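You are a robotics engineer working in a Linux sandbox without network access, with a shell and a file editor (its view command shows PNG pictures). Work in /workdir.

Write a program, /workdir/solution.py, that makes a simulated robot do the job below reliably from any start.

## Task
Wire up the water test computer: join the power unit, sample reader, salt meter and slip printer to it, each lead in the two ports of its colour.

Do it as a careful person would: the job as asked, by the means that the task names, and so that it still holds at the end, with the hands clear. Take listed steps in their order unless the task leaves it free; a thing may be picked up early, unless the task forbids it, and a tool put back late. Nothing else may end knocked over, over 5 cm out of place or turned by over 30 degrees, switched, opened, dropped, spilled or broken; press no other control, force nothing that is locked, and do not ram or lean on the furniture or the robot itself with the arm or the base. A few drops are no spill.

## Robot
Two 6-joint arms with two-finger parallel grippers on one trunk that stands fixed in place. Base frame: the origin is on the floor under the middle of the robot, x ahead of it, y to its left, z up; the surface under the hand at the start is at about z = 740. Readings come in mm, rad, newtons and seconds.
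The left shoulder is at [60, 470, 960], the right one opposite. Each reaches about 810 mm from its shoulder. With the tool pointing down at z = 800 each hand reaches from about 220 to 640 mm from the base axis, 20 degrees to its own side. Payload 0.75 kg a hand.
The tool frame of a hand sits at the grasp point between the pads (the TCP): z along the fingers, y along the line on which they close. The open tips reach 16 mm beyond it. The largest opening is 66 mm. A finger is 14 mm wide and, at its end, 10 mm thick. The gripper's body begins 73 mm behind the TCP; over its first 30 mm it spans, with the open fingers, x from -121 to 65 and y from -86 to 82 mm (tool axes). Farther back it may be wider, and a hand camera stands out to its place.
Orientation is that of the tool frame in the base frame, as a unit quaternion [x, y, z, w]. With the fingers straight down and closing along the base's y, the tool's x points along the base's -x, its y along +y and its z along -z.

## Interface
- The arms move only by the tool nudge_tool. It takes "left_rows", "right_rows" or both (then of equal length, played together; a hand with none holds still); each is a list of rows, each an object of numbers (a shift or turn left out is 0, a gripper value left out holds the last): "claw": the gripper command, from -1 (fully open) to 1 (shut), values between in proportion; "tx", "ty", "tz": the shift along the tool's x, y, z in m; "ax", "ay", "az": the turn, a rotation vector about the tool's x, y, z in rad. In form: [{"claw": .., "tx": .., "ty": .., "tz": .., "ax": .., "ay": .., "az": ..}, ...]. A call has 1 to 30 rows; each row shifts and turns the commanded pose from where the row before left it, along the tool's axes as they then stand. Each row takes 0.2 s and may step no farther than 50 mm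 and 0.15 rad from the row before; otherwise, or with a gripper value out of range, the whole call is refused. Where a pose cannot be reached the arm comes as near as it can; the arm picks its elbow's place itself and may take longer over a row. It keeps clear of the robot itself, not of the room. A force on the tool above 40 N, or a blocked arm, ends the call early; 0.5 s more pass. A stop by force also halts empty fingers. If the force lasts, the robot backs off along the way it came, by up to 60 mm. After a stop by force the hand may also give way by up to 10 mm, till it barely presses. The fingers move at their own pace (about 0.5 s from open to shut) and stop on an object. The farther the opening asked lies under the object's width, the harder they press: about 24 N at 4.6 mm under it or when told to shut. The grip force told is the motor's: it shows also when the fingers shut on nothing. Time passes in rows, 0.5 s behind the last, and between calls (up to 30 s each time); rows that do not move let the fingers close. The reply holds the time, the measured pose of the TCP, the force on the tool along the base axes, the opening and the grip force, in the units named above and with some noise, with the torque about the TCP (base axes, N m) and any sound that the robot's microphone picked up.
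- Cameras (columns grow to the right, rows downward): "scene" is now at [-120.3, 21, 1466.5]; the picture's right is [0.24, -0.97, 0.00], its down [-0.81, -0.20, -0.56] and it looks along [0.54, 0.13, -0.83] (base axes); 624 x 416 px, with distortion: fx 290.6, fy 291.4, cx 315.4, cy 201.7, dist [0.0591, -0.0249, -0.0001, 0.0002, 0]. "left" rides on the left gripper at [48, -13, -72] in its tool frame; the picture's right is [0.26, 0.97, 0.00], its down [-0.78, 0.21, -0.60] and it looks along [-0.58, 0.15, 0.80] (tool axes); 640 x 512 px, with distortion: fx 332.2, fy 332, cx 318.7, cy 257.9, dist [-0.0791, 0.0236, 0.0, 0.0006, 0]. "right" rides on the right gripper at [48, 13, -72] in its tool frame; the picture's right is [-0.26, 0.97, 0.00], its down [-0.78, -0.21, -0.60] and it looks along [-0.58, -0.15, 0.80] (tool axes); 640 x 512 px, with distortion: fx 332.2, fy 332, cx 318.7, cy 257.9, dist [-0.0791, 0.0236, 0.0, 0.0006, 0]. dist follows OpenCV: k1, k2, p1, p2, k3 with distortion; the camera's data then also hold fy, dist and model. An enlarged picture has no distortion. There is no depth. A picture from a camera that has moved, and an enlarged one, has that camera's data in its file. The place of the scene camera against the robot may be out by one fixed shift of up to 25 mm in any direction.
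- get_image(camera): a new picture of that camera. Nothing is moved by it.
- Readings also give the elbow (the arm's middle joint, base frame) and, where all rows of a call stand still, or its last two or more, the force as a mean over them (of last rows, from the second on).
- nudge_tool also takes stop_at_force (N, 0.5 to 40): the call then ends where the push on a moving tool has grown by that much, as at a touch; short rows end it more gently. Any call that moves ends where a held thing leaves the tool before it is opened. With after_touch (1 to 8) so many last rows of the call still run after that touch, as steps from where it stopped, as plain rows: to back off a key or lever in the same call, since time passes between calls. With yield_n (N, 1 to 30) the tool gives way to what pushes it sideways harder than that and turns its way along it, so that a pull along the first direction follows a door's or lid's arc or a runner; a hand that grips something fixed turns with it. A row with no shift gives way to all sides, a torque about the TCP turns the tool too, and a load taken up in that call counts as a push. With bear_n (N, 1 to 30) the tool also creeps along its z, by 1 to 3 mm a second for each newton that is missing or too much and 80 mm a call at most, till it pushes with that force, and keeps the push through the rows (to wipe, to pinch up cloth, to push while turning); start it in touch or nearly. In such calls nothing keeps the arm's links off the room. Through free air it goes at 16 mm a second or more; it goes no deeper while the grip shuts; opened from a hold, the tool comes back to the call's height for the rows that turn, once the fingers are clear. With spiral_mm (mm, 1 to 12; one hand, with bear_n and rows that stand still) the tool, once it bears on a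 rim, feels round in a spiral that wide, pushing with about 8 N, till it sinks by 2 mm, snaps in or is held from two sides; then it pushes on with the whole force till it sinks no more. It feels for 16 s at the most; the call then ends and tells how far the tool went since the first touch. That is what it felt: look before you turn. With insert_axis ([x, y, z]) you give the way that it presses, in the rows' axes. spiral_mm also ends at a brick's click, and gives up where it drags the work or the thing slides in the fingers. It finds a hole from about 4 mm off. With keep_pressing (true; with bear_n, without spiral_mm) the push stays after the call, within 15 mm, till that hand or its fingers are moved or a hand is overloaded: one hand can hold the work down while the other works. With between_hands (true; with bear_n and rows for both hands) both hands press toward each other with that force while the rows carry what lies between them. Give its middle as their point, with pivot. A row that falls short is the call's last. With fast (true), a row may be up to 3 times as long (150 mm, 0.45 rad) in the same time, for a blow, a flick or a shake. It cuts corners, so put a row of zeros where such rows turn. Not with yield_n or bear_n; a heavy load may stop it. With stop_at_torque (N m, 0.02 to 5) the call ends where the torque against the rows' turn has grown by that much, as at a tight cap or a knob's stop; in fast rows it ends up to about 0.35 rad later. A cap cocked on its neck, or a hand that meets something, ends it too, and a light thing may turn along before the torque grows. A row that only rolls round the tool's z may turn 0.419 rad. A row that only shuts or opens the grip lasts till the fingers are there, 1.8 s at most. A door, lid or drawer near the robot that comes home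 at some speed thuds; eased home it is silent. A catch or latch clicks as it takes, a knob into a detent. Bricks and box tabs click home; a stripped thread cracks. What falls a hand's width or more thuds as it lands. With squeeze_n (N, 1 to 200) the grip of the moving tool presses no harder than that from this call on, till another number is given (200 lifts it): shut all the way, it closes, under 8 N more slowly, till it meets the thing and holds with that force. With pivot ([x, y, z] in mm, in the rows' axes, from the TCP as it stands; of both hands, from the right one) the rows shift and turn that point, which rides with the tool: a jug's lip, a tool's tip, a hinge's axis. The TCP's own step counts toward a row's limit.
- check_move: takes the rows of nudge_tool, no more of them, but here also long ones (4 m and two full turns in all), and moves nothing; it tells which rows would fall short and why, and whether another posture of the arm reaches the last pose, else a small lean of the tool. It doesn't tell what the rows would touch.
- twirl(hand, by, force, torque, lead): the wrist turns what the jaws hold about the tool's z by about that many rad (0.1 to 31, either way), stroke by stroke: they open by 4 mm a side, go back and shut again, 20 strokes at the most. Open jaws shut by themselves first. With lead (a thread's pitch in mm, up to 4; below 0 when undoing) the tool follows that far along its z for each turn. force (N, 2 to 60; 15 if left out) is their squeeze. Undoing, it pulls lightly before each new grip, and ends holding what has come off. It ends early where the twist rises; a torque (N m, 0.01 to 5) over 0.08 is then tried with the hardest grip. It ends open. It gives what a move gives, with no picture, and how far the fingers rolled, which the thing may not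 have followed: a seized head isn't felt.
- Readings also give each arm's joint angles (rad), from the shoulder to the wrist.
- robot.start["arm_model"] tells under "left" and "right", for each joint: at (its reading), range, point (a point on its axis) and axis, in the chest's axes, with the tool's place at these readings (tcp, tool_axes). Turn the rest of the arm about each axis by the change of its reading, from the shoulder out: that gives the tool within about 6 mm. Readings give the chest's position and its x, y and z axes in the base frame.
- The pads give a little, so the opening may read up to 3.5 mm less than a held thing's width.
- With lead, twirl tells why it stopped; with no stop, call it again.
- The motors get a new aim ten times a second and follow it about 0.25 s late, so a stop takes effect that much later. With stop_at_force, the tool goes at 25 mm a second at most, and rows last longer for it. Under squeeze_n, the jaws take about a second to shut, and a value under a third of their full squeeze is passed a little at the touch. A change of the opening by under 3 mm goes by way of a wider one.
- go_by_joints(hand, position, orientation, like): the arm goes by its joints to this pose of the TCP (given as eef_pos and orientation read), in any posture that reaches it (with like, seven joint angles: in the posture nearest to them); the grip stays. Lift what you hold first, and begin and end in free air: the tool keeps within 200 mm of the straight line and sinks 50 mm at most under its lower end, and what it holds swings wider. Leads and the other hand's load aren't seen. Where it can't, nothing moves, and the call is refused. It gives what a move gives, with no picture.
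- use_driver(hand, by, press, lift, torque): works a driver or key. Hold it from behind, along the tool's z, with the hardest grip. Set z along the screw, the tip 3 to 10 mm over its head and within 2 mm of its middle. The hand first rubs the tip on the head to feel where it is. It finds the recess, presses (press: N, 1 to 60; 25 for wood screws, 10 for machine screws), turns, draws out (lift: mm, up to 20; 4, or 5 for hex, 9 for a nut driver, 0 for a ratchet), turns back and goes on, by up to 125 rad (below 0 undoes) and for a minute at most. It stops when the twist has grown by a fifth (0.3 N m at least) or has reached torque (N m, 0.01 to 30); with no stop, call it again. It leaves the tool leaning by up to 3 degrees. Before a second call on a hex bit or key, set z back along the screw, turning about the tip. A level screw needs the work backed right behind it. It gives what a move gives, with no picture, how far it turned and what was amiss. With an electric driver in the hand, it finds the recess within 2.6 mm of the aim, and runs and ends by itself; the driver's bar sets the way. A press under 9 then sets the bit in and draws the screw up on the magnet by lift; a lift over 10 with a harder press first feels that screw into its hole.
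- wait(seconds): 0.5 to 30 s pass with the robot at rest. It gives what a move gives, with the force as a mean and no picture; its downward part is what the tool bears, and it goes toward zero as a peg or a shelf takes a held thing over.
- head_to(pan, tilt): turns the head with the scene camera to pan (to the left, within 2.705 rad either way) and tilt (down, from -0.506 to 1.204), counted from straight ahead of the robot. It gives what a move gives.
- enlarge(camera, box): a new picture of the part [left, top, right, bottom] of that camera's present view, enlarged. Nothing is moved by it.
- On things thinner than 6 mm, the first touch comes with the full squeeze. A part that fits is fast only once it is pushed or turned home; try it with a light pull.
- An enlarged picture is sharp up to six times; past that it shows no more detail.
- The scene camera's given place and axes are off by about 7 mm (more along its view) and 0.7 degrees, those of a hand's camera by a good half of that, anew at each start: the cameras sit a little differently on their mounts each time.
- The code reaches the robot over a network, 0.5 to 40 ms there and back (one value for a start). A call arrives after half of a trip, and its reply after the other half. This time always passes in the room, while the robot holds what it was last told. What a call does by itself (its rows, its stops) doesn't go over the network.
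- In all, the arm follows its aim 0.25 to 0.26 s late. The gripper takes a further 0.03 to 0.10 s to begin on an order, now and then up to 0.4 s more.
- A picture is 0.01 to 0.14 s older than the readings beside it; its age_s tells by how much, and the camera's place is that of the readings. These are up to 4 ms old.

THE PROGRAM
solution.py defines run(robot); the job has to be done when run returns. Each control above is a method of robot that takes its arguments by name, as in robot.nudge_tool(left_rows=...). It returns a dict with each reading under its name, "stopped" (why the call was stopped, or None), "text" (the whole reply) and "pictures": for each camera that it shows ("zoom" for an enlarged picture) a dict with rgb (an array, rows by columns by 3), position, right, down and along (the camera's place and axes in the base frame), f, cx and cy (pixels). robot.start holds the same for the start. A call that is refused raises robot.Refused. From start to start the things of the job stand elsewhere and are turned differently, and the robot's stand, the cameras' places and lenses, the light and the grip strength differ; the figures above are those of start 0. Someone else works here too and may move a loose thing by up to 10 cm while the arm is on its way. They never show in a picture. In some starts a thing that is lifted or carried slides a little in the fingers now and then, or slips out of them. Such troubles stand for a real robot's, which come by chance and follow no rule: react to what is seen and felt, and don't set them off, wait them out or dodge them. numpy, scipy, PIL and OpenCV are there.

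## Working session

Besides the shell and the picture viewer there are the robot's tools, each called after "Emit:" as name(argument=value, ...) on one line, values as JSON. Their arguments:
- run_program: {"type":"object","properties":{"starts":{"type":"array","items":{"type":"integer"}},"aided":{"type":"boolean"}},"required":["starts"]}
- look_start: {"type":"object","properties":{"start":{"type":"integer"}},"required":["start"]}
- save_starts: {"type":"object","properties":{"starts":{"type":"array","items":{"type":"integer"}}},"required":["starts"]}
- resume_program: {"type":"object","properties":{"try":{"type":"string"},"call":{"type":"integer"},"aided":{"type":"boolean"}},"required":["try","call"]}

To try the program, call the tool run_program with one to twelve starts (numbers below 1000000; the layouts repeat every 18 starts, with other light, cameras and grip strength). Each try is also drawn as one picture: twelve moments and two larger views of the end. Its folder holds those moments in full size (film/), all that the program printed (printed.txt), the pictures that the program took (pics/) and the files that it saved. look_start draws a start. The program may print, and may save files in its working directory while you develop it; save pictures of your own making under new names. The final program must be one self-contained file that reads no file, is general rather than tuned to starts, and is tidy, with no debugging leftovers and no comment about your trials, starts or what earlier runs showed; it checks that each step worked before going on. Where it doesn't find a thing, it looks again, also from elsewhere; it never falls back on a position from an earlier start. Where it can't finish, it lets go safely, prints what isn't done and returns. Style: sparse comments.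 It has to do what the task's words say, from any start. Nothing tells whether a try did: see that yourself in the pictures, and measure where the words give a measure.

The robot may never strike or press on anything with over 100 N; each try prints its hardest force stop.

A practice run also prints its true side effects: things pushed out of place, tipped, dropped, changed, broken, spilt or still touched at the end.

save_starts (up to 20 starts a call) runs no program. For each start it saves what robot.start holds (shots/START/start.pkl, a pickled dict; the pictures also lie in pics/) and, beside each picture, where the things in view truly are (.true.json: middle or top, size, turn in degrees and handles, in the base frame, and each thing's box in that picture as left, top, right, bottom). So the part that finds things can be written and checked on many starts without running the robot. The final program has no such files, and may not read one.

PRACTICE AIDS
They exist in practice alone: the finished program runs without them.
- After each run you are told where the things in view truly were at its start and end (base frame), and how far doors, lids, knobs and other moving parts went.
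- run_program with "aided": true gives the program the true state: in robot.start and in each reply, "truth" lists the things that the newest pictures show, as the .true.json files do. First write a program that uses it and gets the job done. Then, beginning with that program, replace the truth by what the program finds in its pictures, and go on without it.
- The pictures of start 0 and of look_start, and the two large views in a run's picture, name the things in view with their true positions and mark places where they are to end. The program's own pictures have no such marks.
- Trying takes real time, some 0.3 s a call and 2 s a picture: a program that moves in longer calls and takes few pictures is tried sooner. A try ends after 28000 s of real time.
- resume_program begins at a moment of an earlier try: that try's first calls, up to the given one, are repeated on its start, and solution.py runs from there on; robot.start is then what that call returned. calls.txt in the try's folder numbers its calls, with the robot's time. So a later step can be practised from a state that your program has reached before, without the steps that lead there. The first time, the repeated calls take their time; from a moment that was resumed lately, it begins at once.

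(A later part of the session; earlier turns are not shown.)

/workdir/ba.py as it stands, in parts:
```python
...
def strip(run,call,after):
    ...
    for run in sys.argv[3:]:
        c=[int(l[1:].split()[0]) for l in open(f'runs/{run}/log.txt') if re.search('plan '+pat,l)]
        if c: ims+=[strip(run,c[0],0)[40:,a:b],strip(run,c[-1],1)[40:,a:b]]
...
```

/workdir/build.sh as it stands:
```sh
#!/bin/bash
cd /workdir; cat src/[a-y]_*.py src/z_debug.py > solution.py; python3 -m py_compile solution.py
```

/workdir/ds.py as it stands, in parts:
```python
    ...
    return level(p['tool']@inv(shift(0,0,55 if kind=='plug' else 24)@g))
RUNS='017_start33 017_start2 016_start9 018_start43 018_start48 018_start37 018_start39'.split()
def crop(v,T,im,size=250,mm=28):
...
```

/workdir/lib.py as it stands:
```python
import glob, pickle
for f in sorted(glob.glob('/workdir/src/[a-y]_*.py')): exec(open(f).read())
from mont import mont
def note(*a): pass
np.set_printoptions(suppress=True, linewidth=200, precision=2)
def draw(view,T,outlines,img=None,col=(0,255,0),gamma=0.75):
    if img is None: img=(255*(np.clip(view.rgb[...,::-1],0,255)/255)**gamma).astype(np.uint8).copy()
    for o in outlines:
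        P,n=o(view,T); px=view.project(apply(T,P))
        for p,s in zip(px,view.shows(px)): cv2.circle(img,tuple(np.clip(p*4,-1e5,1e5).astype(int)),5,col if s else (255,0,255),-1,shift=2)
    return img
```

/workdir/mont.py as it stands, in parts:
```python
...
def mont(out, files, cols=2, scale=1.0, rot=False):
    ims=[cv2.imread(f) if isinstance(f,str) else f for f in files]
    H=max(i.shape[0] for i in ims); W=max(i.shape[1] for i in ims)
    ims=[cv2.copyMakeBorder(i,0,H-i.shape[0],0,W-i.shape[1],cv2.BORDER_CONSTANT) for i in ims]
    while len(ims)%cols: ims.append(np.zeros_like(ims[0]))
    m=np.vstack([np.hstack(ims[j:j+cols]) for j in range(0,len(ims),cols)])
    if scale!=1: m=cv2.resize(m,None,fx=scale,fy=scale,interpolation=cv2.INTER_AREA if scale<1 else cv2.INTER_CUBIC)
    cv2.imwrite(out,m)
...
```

View /workdir/v/m.png

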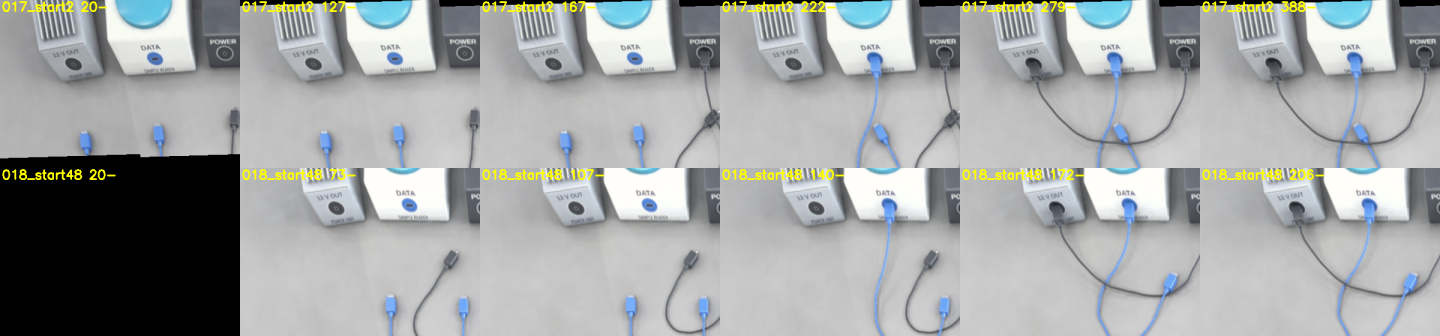

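```bash
cd /workdir; grep -H crossings runs/01[5678]*/log.txt | cut -c1-100; python3 - <<'E'
from ba import *
ims=[]
for run in ('018_start39','017_start33','018_start43','018_start37','018_start48','017_start2'):
    c=[int(l[1:].split()[0]) for l in open(f'runs/{run}/log.txt') if ' plan ' in l]
    ims+=[strip(run,c[0],0)[30:]]
    cv2.putText(ims[-1],run,(3,18),0,0.7,(0,255,255),2)
mont('v/m.png',ims,2,0.8)
E
```

```text
runs/016_start9/log.txt:#34 p4 crossings (yellow, black)
runs/016_start9/log.txt:#58 p8 crossings (black)
runs/017_start2/log.txt:#34 p4 crossings (black, black)
runs/017_start33/log.txt:#34 p4 crossings ()
runs/018_start37/log.txt:#34 p4 crossings (black, black)
runs/018_start39/log.txt:#44 p8 crossings ()
runs/018_start43/log.txt:#44 p8 crossings ()
runs/018_start48/log.txt:#39 p4 crossings ()
```

View /workdir/v/m.png

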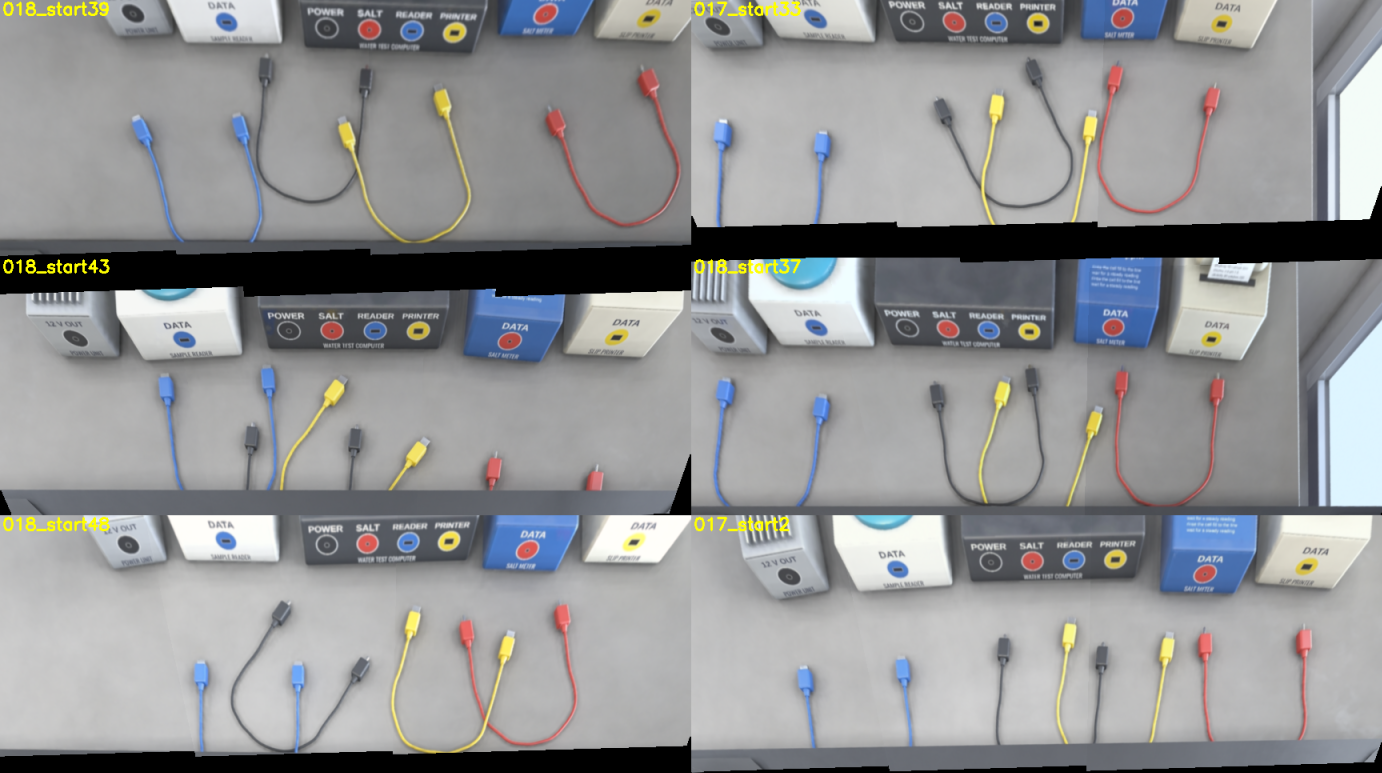

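```bash
cd /workdir && ./build.sh; wc -l src/*.py; cat src/a_geom.py
```

```text
  118 src/a_geom.py
  446 src/b_vision.py
  216 src/c_arm.py
  152 src/d_bench.py
  325 src/e_hands.py
  207 src/f_job.py
   92 src/z_debug.py
 1556 total
"""Wires up the water test computer: eight plugs into the ports of their colours."""
import itertools

import cv2
import numpy as np
from scipy import ndimage
from scipy.spatial.transform import Rotation

TABLE = 740.0
DEVICES = {"black": "power unit", "blue": "sample reader", "red": "salt meter", "yellow": "slip printer"}
COLOURS = tuple(DEVICES)
DEVICE_TOP = {"black": 826, "blue": 843, "red": 820, "yellow": 870}
COMPUTER_TOP = 815

# Plug frame: origin in the middle of the body, x toward the pin, z up.
BODY = np.array([15.0, 9.0, 7.5])
BODY_ROUND = 2.9
BOOT = ((-15.0, 4.87), (-25.0, 3.13))
PIN = {"black": (10.0, 2.3, 2.3), "red": (14.0, 1.8, 1.8), "blue": (9.0, 6.0, 2.3), "yellow": (13.0, 6.0, 4.0)}
FLAT_PINS = ("blue", "yellow")

# Port frame: origin in the middle of the hole's mouth, x into the device, z up.
DISC = 15.0
PORT_HEIGHT = 40.0
HOLE = {"black": (3.2, 3.2), "red": (2.2, 2.2), "blue": (6.5, 2.8), "yellow": (6.5, 4.5)}

# Finger corners as (x, outward from the pad, z) in the tool frame: at the tip, and 40 mm behind it.
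FINGER = np.array([[5, 0, 16], [-5, 0, 16], [5, 1.5, 16], [-5, 1.5, 16],
                   [12.8, 3.7, -24], [-19, 3.7, -24], [12.8, 19.5, -24], [-12.8, 19.5, -24]])
HAND = np.array([(x, y, z) for z, xs in ((-73, np.linspace(-121, 65, 13)), (-125, (-121, 75)))
                 for x in xs for y in (-86, -30, 30, 86)])

# Points round a lying plug that the fingers may pass, by (x, y, z) in its frame.
AROUND = np.stack(np.meshgrid(np.arange(-30, 40.0), np.arange(-14, 15), np.arange(0, 31, 5), indexing="ij"), -1)

# Points at a lead's height all over the table.
MAP_STEP = 1.5
MAP = np.stack(np.meshgrid(np.arange(100, 620, MAP_STEP), np.arange(-600, 660, MAP_STEP), [TABLE + 3], indexing="ij"), -1)[:, :, 0]


class Trouble(Exception):
    """A step did not work out."""


def pose(position=(0, 0, 0), axes=None):
    T = np.eye(4)
    T[:3, 3] = position
    if axes is not None:
        T[:3, :3] = axes
    return T


def turn(x=0.0, y=0.0, z=0.0):
    return pose(axes=Rotation.from_euler("xyz", [x, y, z], degrees=True).as_matrix())


def shift(x=0.0, y=0.0, z=0.0):
    return pose((x, y, z))


def inv(T):
    return pose(-T[:3, :3].T @ T[:3, 3], T[:3, :3].T)


def apply(T, points):
    if T.ndim > 2:
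        return points @ T[:, :3, :3].transpose(0, 2, 1) + T[:, None, :3, 3]
    return np.asarray(points, float) @ T[:3, :3].T + T[:3, 3]


def to_vector(T):
    return np.r_[T[:3, 3], Rotation.from_matrix(T[:3, :3]).as_rotvec()]


def from_vector(v):
    return pose(v[:3], Rotation.from_rotvec(v[3:]).as_matrix())


def heading(T):
    return np.degrees(np.arctan2(T[..., 1, 0], T[..., 0, 0]))


def wrap(degrees):
    return (degrees + 180) % 360 - 180


def unit(v):
    return v / np.maximum(np.linalg.norm(v, axis=-1, keepdims=True), 1e-9)


def hand_axes(yaw, tilt):
    """Fingers down, leaning forward by tilt toward the heading yaw."""
    return turn(z=yaw) @ turn(y=180 - tilt)


def ring(count):
    angles = np.arange(count) * 2 * np.pi / count
    return np.column_stack([np.cos(angles), np.sin(angles)])


def corners(half):
    return np.array(list(itertools.product((-1, 1), repeat=3))) * np.asarray(half, float)


def raised(T, height):
    return shift(z=height) @ T


def level(T):
    return pose(T[:3, 3]) @ turn(z=heading(T))


def distance(a, b):
    return np.linalg.norm(a[..., :3, 3] - b[..., :3, 3], axis=-1)


def excess(x):
    return np.maximum(x, 0) ** 2
```

```bash
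cd /workdir && cat src/b_vision.py
```

```text
class View:
    """An enlarged (undistorted) picture, white-balanced, with the camera's pose."""

    def __init__(self, picture, camera=None):
        self.f = picture["f"]
        self.centre = np.array([picture["cx"], picture["cy"]])
        self.given = pose(picture["position"], Rotation.from_matrix(
            np.column_stack([picture["right"], picture["down"], picture["along"]])).as_matrix())
        self.camera = self.given if camera is None else camera
        rgb = cv2.GaussianBlur(picture["rgb"].astype(np.float32), (0, 0), 1.0)
        sample = rgb[::4, ::4].reshape(-1, 3) + 1
        sample = sample[sample.mean(1) > np.percentile(sample.mean(1), 30)]
        chroma = np.log(sample[:, ::2] / sample[:, 1:2])
        cast = np.median(chroma, 0)
        for width in (0.3, 0.15, 0.1):
            near = np.linalg.norm(chroma - cast, axis=1) < width
            cast = np.median(chroma[near], 0) if near.any() else cast
        self.rgb = rgb / np.exp([cast[0], 0, cast[1]]).astype(np.float32)
        self.grey = self.rgb.mean(2)
        self.size = np.array(self.grey.shape[::-1])
        self.hidden = np.zeros(self.grey.shape, np.uint8)

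    def project(self, points):
        c = apply(inv(self.camera), points)
        return c[..., :2] / np.maximum(c[..., 2:], 1) * self.f + self.centre

    def scale(self, points):
        """Pixels per mm at these points."""
        return self.f / np.maximum(apply(inv(self.camera), points)[..., 2], 1)

    def ray(self, pixels):
        flat = (np.asarray(pixels, float) - self.centre) / self.f
        return np.concatenate([flat, np.ones_like(flat[..., :1])], -1) @ self.camera[:3, :3].T

    def at_height(self, pixels, z):
        ray, eye = self.ray(pixels), self.camera[:3, 3]
        return eye + ray * (z - eye[2]) / np.minimum(ray[..., 2:], -1e-3)

    def shows(self, pixels):
        inside = np.all((pixels > 3) & (pixels < self.size - 4), -1)
        return inside & (sample_at(self.hidden, pixels) == 0)

    def hide_fingers(self, tool, width):
        for side in (-1, 1):
            c = finger(side, width)
            pixels = self.project(apply(tool, np.vstack([c[:4], c[:4] + 1.5 * (c[4:] - c[:4])])))
            cv2.fillConvexPoly(self.hidden, cv2.convexHull(pixels.astype(np.int32)), 255)
        margin = int(1.0 * self.scale(tool[:3, 3])) | 1
        self.hidden = cv2.dilate(self.hidden, np.ones((margin, margin), np.uint8))

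    def hide_plug(self, T, colour):
        for solid in plug_solids(self, T, colour):
            outline = cv2.convexHull(self.project(apply(T, solid)).astype(np.int32))
            cv2.fillConvexPoly(self.hidden, outline, 255)
            cv2.polylines(self.hidden, [outline], True, 255, int(1.6 * self.scale(T[:3, 3])) + 1)

    def tint(self, colour):
        """An image that is high on that colour and falls off at its edge."""
        r, g, b = np.moveaxis(self.rgb, -1, 0)
        if colour == "black":
            return -self.grey
        return {"red": r - np.maximum(g, b), "blue": b - np.maximum(r, g) / 2 - r / 2,
                "yellow": np.minimum(r, g) - b}[colour]

    def likeness(self, colour, dark=0.69):
        """From 0 to 1, how much each pixel looks like a lead of that colour."""
        if colour != "black":
            return np.clip((self.tint(colour) / (self.rgb.max(2) + 15) - 0.12) / 0.2, 0, 1)
        small = cv2.resize(self.grey, None, fx=0.125, fy=0.125, interpolation=cv2.INTER_AREA)
        span = int(np.clip(self.scale(self.at_height(self.size / 2, TABLE)) * 6, 5, 41)) | 1
        ground = ndimage.grey_closing(np.pad(small, span), span)[span:-span, span:-span]
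        ground = cv2.resize(ndimage.grey_erosion(ground, 3), tuple(self.size), interpolation=cv2.INTER_LINEAR)
        dull = np.clip((0.35 - np.ptp(self.rgb, axis=2) / (self.rgb.max(2) + 15)) / 0.1, 0, 1)
        return np.clip((dark - self.grey / (ground + 1)) / 0.14, 0, 1) * dull


def sample_at(image, pixels):
    pixels = np.asarray(pixels)
    return ndimage.map_coordinates(image, [pixels[..., 1], pixels[..., 0]], order=1, mode="nearest")


def finger(side, width):
    return (FINGER + [0, width / 2, 0]) * [1, side, 1]


def find_edges(image, pixels, normals, reach):
    """Offset along each normal to where the image falls most steeply, and by how much it falls."""
    steps = np.arange(-np.ceil(reach) - 2, np.ceil(reach) + 2.1, 0.5)
    profile = sample_at(image, pixels[:, None] + steps[None, :, None] * normals[:, None])
    fall, steps = profile[:, :-6] - profile[:, 6:], steps[3:-3]
    best = np.argmax((fall * np.exp(-0.5 * (steps / (1.2 * reach)) ** 2))[:, 1:-1], 1) + 1
    rows = np.arange(len(best))
    for _ in range(3):
        climb = (fall[rows, best + 1] > fall[rows, best]).astype(int) - (fall[rows, best - 1] > fall[rows, best])
        best = np.clip(best + climb, 1, len(steps) - 2)
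    a, b, c = (fall[rows, best + k] for k in (-1, 0, 1))
    peak = (b >= a) & (b >= c)
    return steps[best] + np.clip(0.25 * (c - a) / np.maximum(2 * b - a - c, 1e-6), -0.5, 0.5), b * peak


class Fit:
    """A pose moved till a model's outlines lie on the picture's edges.

    parts holds (view, image, outline); outline(view, pose) gives model points and their outward
    image normals. prior is the expected pose, spread its doubt in mm and degrees along its own axes.
    """

    def __init__(self, start, parts, spread, reaches=(3, 2, 1.2, 0.8, 0.5, 0.5), prior=None):
        prior = start if prior is None else prior
        pull = 1 / np.r_[spread[:3], np.radians(spread[3:])]
        self.pose, self.count, self.support, self.doubt = start, 0, 0.0, np.array(spread, float)
        for reach in reaches:
            slopes, gaps, weights = (np.concatenate(x) for x in zip(*(self.measure(*p, reach) for p in parts)))
            if len(gaps) < 8:
                self.count, self.support = 0, 0.0
                return
            off, step = to_vector(inv(prior) @ self.pose), np.zeros(6)
            for tolerance in reach * np.array([0.6, 0.4, 0.3, 0.2, 0.2]):
                w = weights / (1 + ((gaps - slopes @ step) / tolerance) ** 2) ** 2 / (0.1 + 0.3 * reach) ** 2
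                system = slopes.T @ (slopes * w[:, None]) + np.diag(pull ** 2)
                step = np.linalg.solve(system, slopes.T @ (w * gaps) - pull ** 2 * off)
            self.pose = self.pose @ from_vector(step)
        self.count = len(gaps)
        self.support = float(np.mean((weights > 0.25) * np.exp(-0.5 * ((gaps - slopes @ step) / 0.25) ** 2)))
        self.doubt = np.sqrt(np.diag(np.linalg.inv(system))) * np.repeat([1, np.degrees(1)], 3)

    def measure(self, view, image, outline, reach):
        points, normals = outline(view, self.pose)
        seen = view.shows(view.project(apply(self.pose, points)))
        points, normals = points[seen], normals[seen]
        if len(points) < 3:
            return np.zeros((0, 6)), np.zeros(0), np.zeros(0)
        pixels = view.project(apply(self.pose, points))
        scale = view.scale(apply(self.pose, points).mean(0))
        offsets, strengths = find_edges(image, pixels, normals, max(reach * scale, 1.5))
        moved = [view.project(apply(self.pose @ from_vector(1e-4 * e), points)) - pixels for e in np.eye(6)]
        slopes = np.column_stack([np.sum(m * normals, 1) for m in moved]) / 1e-4
        weights = np.clip(strengths / max(0.5 * np.percentile(strengths, 70), 6), 0, 1) ** 2
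        weights *= view.shows(pixels + offsets[:, None] * normals)
        return slopes / scale, offsets / scale, weights


def along_edges(view, T, edges, inside, spacing=1.0):
    """Points along straight model edges, with image normals that point away from the point inside."""
    points, normals = [], []
    for a, b in edges:
        count = max(1, int(round(np.linalg.norm(b - a) / spacing)))
        pa, pb, pc = view.project(apply(T, [a, b, inside]))
        normal = unit((pb - pa)[::-1] * [1, -1])
        points.append(a + (b - a) * (np.arange(count)[:, None] + 0.5) / count)
        normals.append(np.tile(normal * np.sign(normal @ (pa - pc)), (count, 1)))
    return np.vstack(points), np.vstack(normals)


def finger_outline(width):
    def outline(view, T):
        found = []
        for side in (-1, 1):
            c = finger(side, width)
            edges = [(c[0], c[2]), (c[1], c[1] + 0.6 * (c[5] - c[1])), (c[2], c[2] + 0.6 * (c[6] - c[2]))]
            if side * inv(T)[1] @ view.camera[:, 3] < width / 2 - 3:
                edges.append((c[0], c[1]))
            found.append(along_edges(view, T, edges, c[[0, 1, 2, 5, 6]].mean(0)))
        return tuple(np.vstack(x) for x in zip(*found))
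    return outline


def plug_solids(view, T, colour):
    """Point clouds whose hulls are the body, the boot, the lead's first stretch and the pin."""
    eye = unit(apply(inv(T), view.camera[:3, 3]))
    across = unit(np.cross(eye, [0.8, 0.6, 0]))
    ball = ring(12) @ np.array([across, np.cross(eye, across)]) * BODY_ROUND
    body = (corners(BODY - BODY_ROUND)[:, None] + ball).reshape(-1, 3)
    boot, lead = (np.vstack([np.column_stack([np.full(12, x), ring(12) * r]) for x, r in ends])
                  for ends in (BOOT, ((BOOT[1][0], 3.5), (-45, 4.0))))
    length, wide, high = PIN[colour]
    return body, boot, lead, corners((length / 2, wide, high)) + [BODY[0] + length / 2, 0, 0]


def hull(pixels):
    return cv2.convexHull(pixels.astype(np.float32), returnPoints=False).ravel()


def plug_outline(colour):
    def outline(view, T):
        solids = plug_solids(view, T, colour)
        pixels = [view.project(apply(T, s)) for s in solids]
        orders = [hull(p) for p in pixels]
        margin = 0.6 * view.scale(T[:3, 3])
        from_front = apply(inv(T), view.camera[:3, 3])[0] > BODY[0]
        found = []
        for k in (0, 1):
            loop = solids[k][orders[k]]
            edges = [(a, b) for a, b in zip(loop, np.roll(loop, 1, 0)) if np.linalg.norm(a - b) > 0.5]
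            points, normals = along_edges(view, T, edges, loop.mean(0))
            keep = np.ones(len(points), bool)
            for other in (1 - k, 2, 3)[:2 + from_front]:
                shape = pixels[other][orders[other]].astype(np.float32)
                keep &= [cv2.pointPolygonTest(shape, tuple(p), True) < -margin
                         for p in view.project(apply(T, points))]
            found.append((points[keep], normals[keep]))
        return tuple(np.vstack(x) for x in zip(*found))
    return outline


def oval_outline(wide, high, count):
    def outline(view, T):
        points = np.column_stack([np.zeros(count), ring(count) * [wide, high]])
        pixels = view.project(apply(T, points))
        normals = unit((np.roll(pixels, 1, 0) - np.roll(pixels, -1, 0))[:, ::-1] * [1, -1])
        return points, normals * np.sign(np.sum(normals * (pixels - pixels.mean(0)), 1))[:, None]
    return outline


def hole_outline(colour):
    wide, high = HOLE[colour]
    if colour not in FLAT_PINS:
        return oval_outline(wide, high, 24)
    edges = [(np.array([0, -wide + 0.7, s * high]), np.array([0, wide - 0.7, s * high])) for s in (-1, 1)]
    edges += [(np.array([0, s * wide, -high + 0.7]), np.array([0, s * wide, high - 0.7])) for s in (-1, 1)]
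    return lambda view, T: along_edges(view, T, edges, np.zeros(3), 0.5)


def slide(T, parts, offsets):
    """Of the pose shifted by each of these offsets, the one whose outlines meet the most edge."""
    score = np.zeros(len(offsets))
    for view, image, outline in parts:
        points, normals = outline(view, T)
        blur = max(0.4 * view.scale(T[:3, 3]), 1)
        soft = cv2.GaussianBlur(image, (0, 0), blur)
        slopes = [cv2.Sobel(soft, cv2.CV_32F, *d, scale=blur / 8) for d in ((1, 0), (0, 1))]
        pixels = view.project(apply(T, points)[None] + offsets[:, None])
        seen = view.shows(pixels)
        gx, gy = (sample_at(s, pixels) for s in slopes)
        fall = -(gx * normals[:, 0] + gy * normals[:, 1])
        score += np.sum(seen * np.maximum(fall, 0) ** 3 / (gx ** 2 + gy ** 2 + 1) / (np.abs(fall) + 4), 1)
    return pose(offsets[np.argmax(score)]) @ T


def grid(*spans):
    """All offsets within (reach, step) along each axis."""
    axes = [np.arange(-int(reach / step), int(reach / step) + 1) * step for reach, step in spans]
    return np.stack(np.meshgrid(*axes), -1).reshape(-1, len(spans)).astype(float)


def fit_mount(shots):
    """The hand camera's true place in the tool frame, from (view, opening) pictures of the fingers."""
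    parts = [(view, -view.grey, finger_outline(width)) for view, width in shots]
    start = slide(np.eye(4), parts, grid((14, 1.4), (14, 1.4), (14, 1.4)))
    fit = Fit(start, parts, (10, 10, 10, 0.5, 0.5, 0.5), (2, 1.5, 1, 0.6, 0.5, 0.5), np.eye(4))
    return inv(fit.pose) @ shots[0][0].camera, fit.support


def plug_template(view, T, colour, zoom):
    """Weights round the plug's middle: positive on body, boot and lead, negative just outside."""
    size = int(44 * view.scale(T[:3, 3]) * zoom)
    middle = view.project(T[:3, 3])
    masks = np.zeros((5, 2 * size + 1, 2 * size + 1), np.uint8)
    core = corners((7, 1.3, 1.3)) + [BOOT[1][0] - 7, 0, 0]
    for mask, solid in zip(masks, (*plug_solids(view, T, colour), core)):
        pixels = (view.project(apply(T, solid)) - middle) * zoom + size
        cv2.fillConvexPoly(mask, cv2.convexHull(np.round(pixels * 8).astype(np.int32)), 1, shift=3)
    body, boot, lead, pin, core = masks > 0
    gap = cv2.distanceTransform((~(body | boot)).astype(np.uint8), cv2.DIST_L2, 3) * 44 / size
    rim = (gap > 1) & (gap < 6) & ~lead & ~(pin & (colour == "black"))
    parts = ((0.72, body), (0.16, boot & ~body), (0.12, core & ~body & ~boot), (-0.9, rim))
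    return sum(weight * mask / max(mask.sum(), 1) for weight, mask in parts).astype(np.float32)


def search_plugs(view, colour, allowed, guess=None):
    """Lying plugs of this colour at allowed places, as (score, pose), the best first."""
    height = TABLE + BODY[2] if guess is None else guess[2, 3]
    scale = view.scale(view.at_height(view.size / 2, height) if guess is None else guess[:3, 3])
    zoom = min(1.0, 1.2 / scale)
    small, unknown = (cv2.resize(image.astype(np.float32), None, fx=zoom, fy=zoom, interpolation=cv2.INTER_AREA)
                      for image in (view.likeness(colour) * (view.hidden == 0), view.hidden > 0))
    mass = cv2.GaussianBlur(small, (0, 0), 5 * scale * zoom)
    blob = mass - 0.6 * cv2.GaussianBlur(small, (0, 0), 16 * scale * zoom)
    peaks = np.argwhere((blob == ndimage.maximum_filter(blob, 11)) & (mass > 0.55))
    peaks = peaks[np.argsort(-blob[tuple(peaks.T)])][:, ::-1]
    places = view.at_height((peaks + 0.5) / zoom - 0.5, height)
    pad = int(150 * scale * zoom)
    padded = cv2.copyMakeBorder(small + 0.4 * unknown, pad, pad, pad, pad, cv2.BORDER_CONSTANT, value=0.4)

    def match(peak, place, yaw):
        template = plug_template(view, pose(place) @ turn(z=yaw), colour, zoom)
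        play = 12
        low, high = peak + pad - len(template) // 2 - play, peak + pad + len(template) // 2 + play + 1
        scores = cv2.matchTemplate(padded[low[1]:high[1], low[0]:high[0]], template, cv2.TM_CCORR)
        _, score, _, at = cv2.minMaxLoc(scores)
        if guess is not None and abs(wrap(yaw - heading(guess))) > 90:
            score -= 0.08
        return score, pose(view.at_height((peak + at - play + 0.5) / zoom - 0.5, height)) @ turn(z=yaw)

    found = []
    for peak, place in [c for c in zip(peaks, places) if allowed(c[1]) and view.scale(c[1]) < 2.4 * scale][:8]:
        rough = max((match(peak, place, yaw) for yaw in range(0, 360, 15)), key=lambda m: m[0])[1]
        found.append(max((match(peak, place, heading(rough) + d) for d in range(-9, 10, 3)), key=lambda m: m[0]))
    return distinct([f for f in found if f[0] > 0.4], 17)


def distinct(found, gap):
    kept = []
    for item in sorted(found, key=lambda f: -f[0]):
        if all(np.linalg.norm(item[1][:3, 3] - other[1][:3, 3]) > gap for other in kept):
            kept.append(item)
    return kept


def fit_plug(view, colour, guess, spread=(6, 6, 6, 4, 4, 10)):
    parts = [(view, view.tint(colour), plug_outline(colour))]
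    return Fit(guess, parts, spread, (4, 3, 2, 1.2, 0.8, 0.5, 0.5))


def fit_held(view, colour, guess, search=False):
    """The plug between the pads, where it can only have slid and pitched."""
    parts = [(view, view.tint(colour), plug_outline(colour))]
    spread, reaches = (3, 0.7, 3, 1, 4, 1), (3, 2, 1.2, 0.8, 0.5, 0.5)
    best = Fit(guess, parts, spread, reaches)
    if search and best.support < 0.75:
        offsets = grid((12, 1), (0, 1), (9, 1)) @ guess[:3, :3].T
        fits = [Fit(slide(guess @ turn(y=pitch), parts, offsets), parts, spread, reaches[1:]) for pitch in range(-30, 31, 10)]
        best = max([best] + fits, key=lambda fit: fit.support * min(fit.count, 50))
    return best


def lead_shadow(view, colour, plug):
    """For each point of AROUND a lying plug, whether this view leaves room for a lead there."""
    unseen = view.hidden > 0
    masks = {c: view.likeness(c, 0.58) for c in COLOURS}
    view.hide_plug(plug, colour)
    masks[colour] *= view.hidden == 0
    image = np.pad(np.maximum(np.max(list(masks.values()), 0), unseen), 1, constant_values=1)
    view.hidden = unseen.astype(np.uint8)
    return sample_at(image, view.project(apply(plug, AROUND)) + 1)


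def port_parts(view, colour):
    pale = -view.rgb.min(2)
    hole = pale if colour in ("black", "blue", "red") else -view.grey
    return [(view, pale, oval_outline(DISC, DISC, 90)), (view, hole, hole_outline(colour))]


def disc_likeness(view, colour):
    if colour != "black":
        return view.likeness(colour)
    dull = np.ptp(view.rgb, axis=2) < 0.3 * (view.rgb.max(2) + 15)
    return np.clip(2.2 - 3 * view.grey / np.percentile(view.grey, 85), 0, 1) * dull


def fit_port(view, colour, guess, reach, spread=(15, 15, 15, 5, 5, 6)):
    parts = port_parts(view, colour)
    sight = unit(guess[:3, 3] - view.camera[:3, 3])
    across = unit(np.cross(sight, [0, 0, 1]))
    offsets = grid((reach, 2.5), (reach, 1.0), (reach, 1.0)) @ [sight, across, np.cross(sight, across)]
    start = slide(guess, [(view, parts[0][1], oval_outline(DISC, DISC, 36))], offsets)
    rough = Fit(start, parts[:1], spread, (1.5, 1, 0.7), guess)
    fit = Fit(rough.pose, parts, spread, (0.8, 0.6, 0.5, 0.5), guess)
    within = view.project(apply(fit.pose, np.column_stack([np.zeros(48), ring(48) * 11])))
    within = within[view.shows(within)]
    if fit.count < 30 or len(within) < 8 or np.mean(sample_at(disc_likeness(view, colour), within)) < 0.5:
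        fit.support = 0.0
    return fit


def search_ports(view, colour):
    """Free ports of this colour on upright faces toward the robot, as (score, pose)."""
    height = TABLE + PORT_HEIGHT
    pale = view.rgb.min(2)
    inside = disc_likeness(view, colour)
    middle = view.at_height(view.size / 2, height)
    half = int(18 * view.scale(middle))

    def band(radius):
        mask = np.zeros((2 * half + 1, 2 * half + 1), np.float32)
        pixels = view.project(middle + np.column_stack([np.zeros(48), ring(48) * radius])) - view.project(middle)
        np.add.at(mask, tuple(np.clip(np.round(pixels + half).astype(int), 0, 2 * half).T[::-1]), 1 / 48)
        return mask

    response = cv2.filter2D(pale, -1, band(DISC + 0.7) - band(DISC - 3.5)) * cv2.filter2D(inside, -1, band(11))
    peaks = np.argwhere((response == ndimage.maximum_filter(response, half)) & (response > 5))
    found = []
    for peak in sorted(peaks, key=lambda p: -response[tuple(p)])[:8]:
        guess = pose(view.at_height(peak[::-1], height))
        fit = Fit(guess, [(view, -pale, oval_outline(DISC - 0.4, DISC - 0.4, 48))], (25, 25, 25, 1, 1, 3), (3, 2, 1.5))
        points = np.column_stack([np.zeros(48), ring(48)])
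        rim, within = (view.project(apply(fit.pose, points * r)) for r in (DISC + 0.6, DISC - 3.5))
        step = sample_at(pale, rim) - sample_at(pale, within)
        score = np.mean((step > max(0.35 * np.median(step), 12)) * sample_at(inside, within) * view.shows(rim))
        if score > 0.6:
            found.append((score + 0.2 * fit.support, pose(view.at_height(view.project(fit.pose[:3, 3]), height))))
    return found


def table_map(view, image):
    """The image as seen from straight above, on the points of MAP."""
    return cv2.remap((image * (view.hidden == 0)).astype(np.float32), view.project(MAP).astype(np.float32), None,
                     cv2.INTER_LINEAR)


def map_disc(width):
    return cv2.getStructuringElement(cv2.MORPH_ELLIPSE, (int(width / MAP_STEP) | 1,) * 2)


def search_crossings(view, allowed):
    """Where one lead lies over another, as (upper colour, lower colour, place)."""
    maps = {colour: table_map(view, view.likeness(colour)) for colour in COLOURS}
    bulky = cv2.dilate(np.max([cv2.erode(m, map_disc(13)) for m in maps.values()], 0), map_disc(30)) > 0.6
    maps["black"] *= 1 - cv2.dilate(np.max([maps[colour] for colour in COLOURS[1:]], 0), map_disc(7))
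    passes = {}
    for colour in COLOURS:
        thin = cv2.dilate(maps[colour] * allowed(MAP) * ~bulky, map_disc(4))
        passes[colour] = np.zeros(thin.shape, bool)
        for way, radii in itertools.product(ring(48)[:24], ((6, 9, 12, 15), (11, 14, 17, 20))):
            kernel = np.zeros((31, 31), np.uint8)
            kernel[tuple(np.round(15 + np.outer(np.r_[radii, np.negative(radii)], way) / MAP_STEP).astype(int).T)] = 1
            passes[colour] |= cv2.erode(thin, kernel, borderValue=0) > 0.7
    found = []
    for one, other in itertools.combinations(COLOURS, 2):
        hits = passes[one] & passes[other]
        labels, count = ndimage.label(cv2.dilate(hits.astype(np.uint8), map_disc(8)))
        for spot in (hits & (labels == k) for k in range(1, count + 1)):
            place = MAP[spot].mean(0)
            if spot.sum() < 4 or np.ptp(MAP[spot], axis=0).max() > 22:
                continue
            tint = table_map(view, view.tint(other)) * (np.linalg.norm(MAP - place, axis=-1) < 16)
            pieces = np.bincount(ndimage.label(tint > 0.55 * tint.max(), np.ones((3, 3)))[0].ravel())[1:]
            found.append((one, other, place) if np.sum(pieces > 3) > 1 else (other, one, place))
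    return found


def fit_seated(view, colour, guess, reach):
    """A port with a plug in it: the fits of the port's rim and of the plug."""
    hidden = view.hidden.copy()
    rim = [(view, -view.rgb.min(2), oval_outline(DISC - 0.2, DISC - 0.2, 72))]
    sight = unit(guess[:3, 3] - view.camera[:3, 3])
    across = unit(np.cross(sight, [0, 0, 1]))
    place = slide(guess, rim, grid((reach, 0.7), (reach, 0.7)) @ [across, np.cross(sight, across)])
    view.hide_plug(place @ shift(-BODY[0]), colour)
    port = Fit(place, rim, (6, 6, 6, 1, 1, 3), (1.5, 1, 0.8))
    view.hidden = hidden
    parts = [(view, view.tint(colour), plug_outline(colour))]
    place = slide(port.pose @ shift(-BODY[0] - 5), parts, grid((7, 0.5), (2, 0.5)) @ port.pose[:3, :2].T)
    return port, Fit(place, parts, (5, 0.7, 0.2, 1, 0.5, 4), (1.5, 1, 0.8))
```

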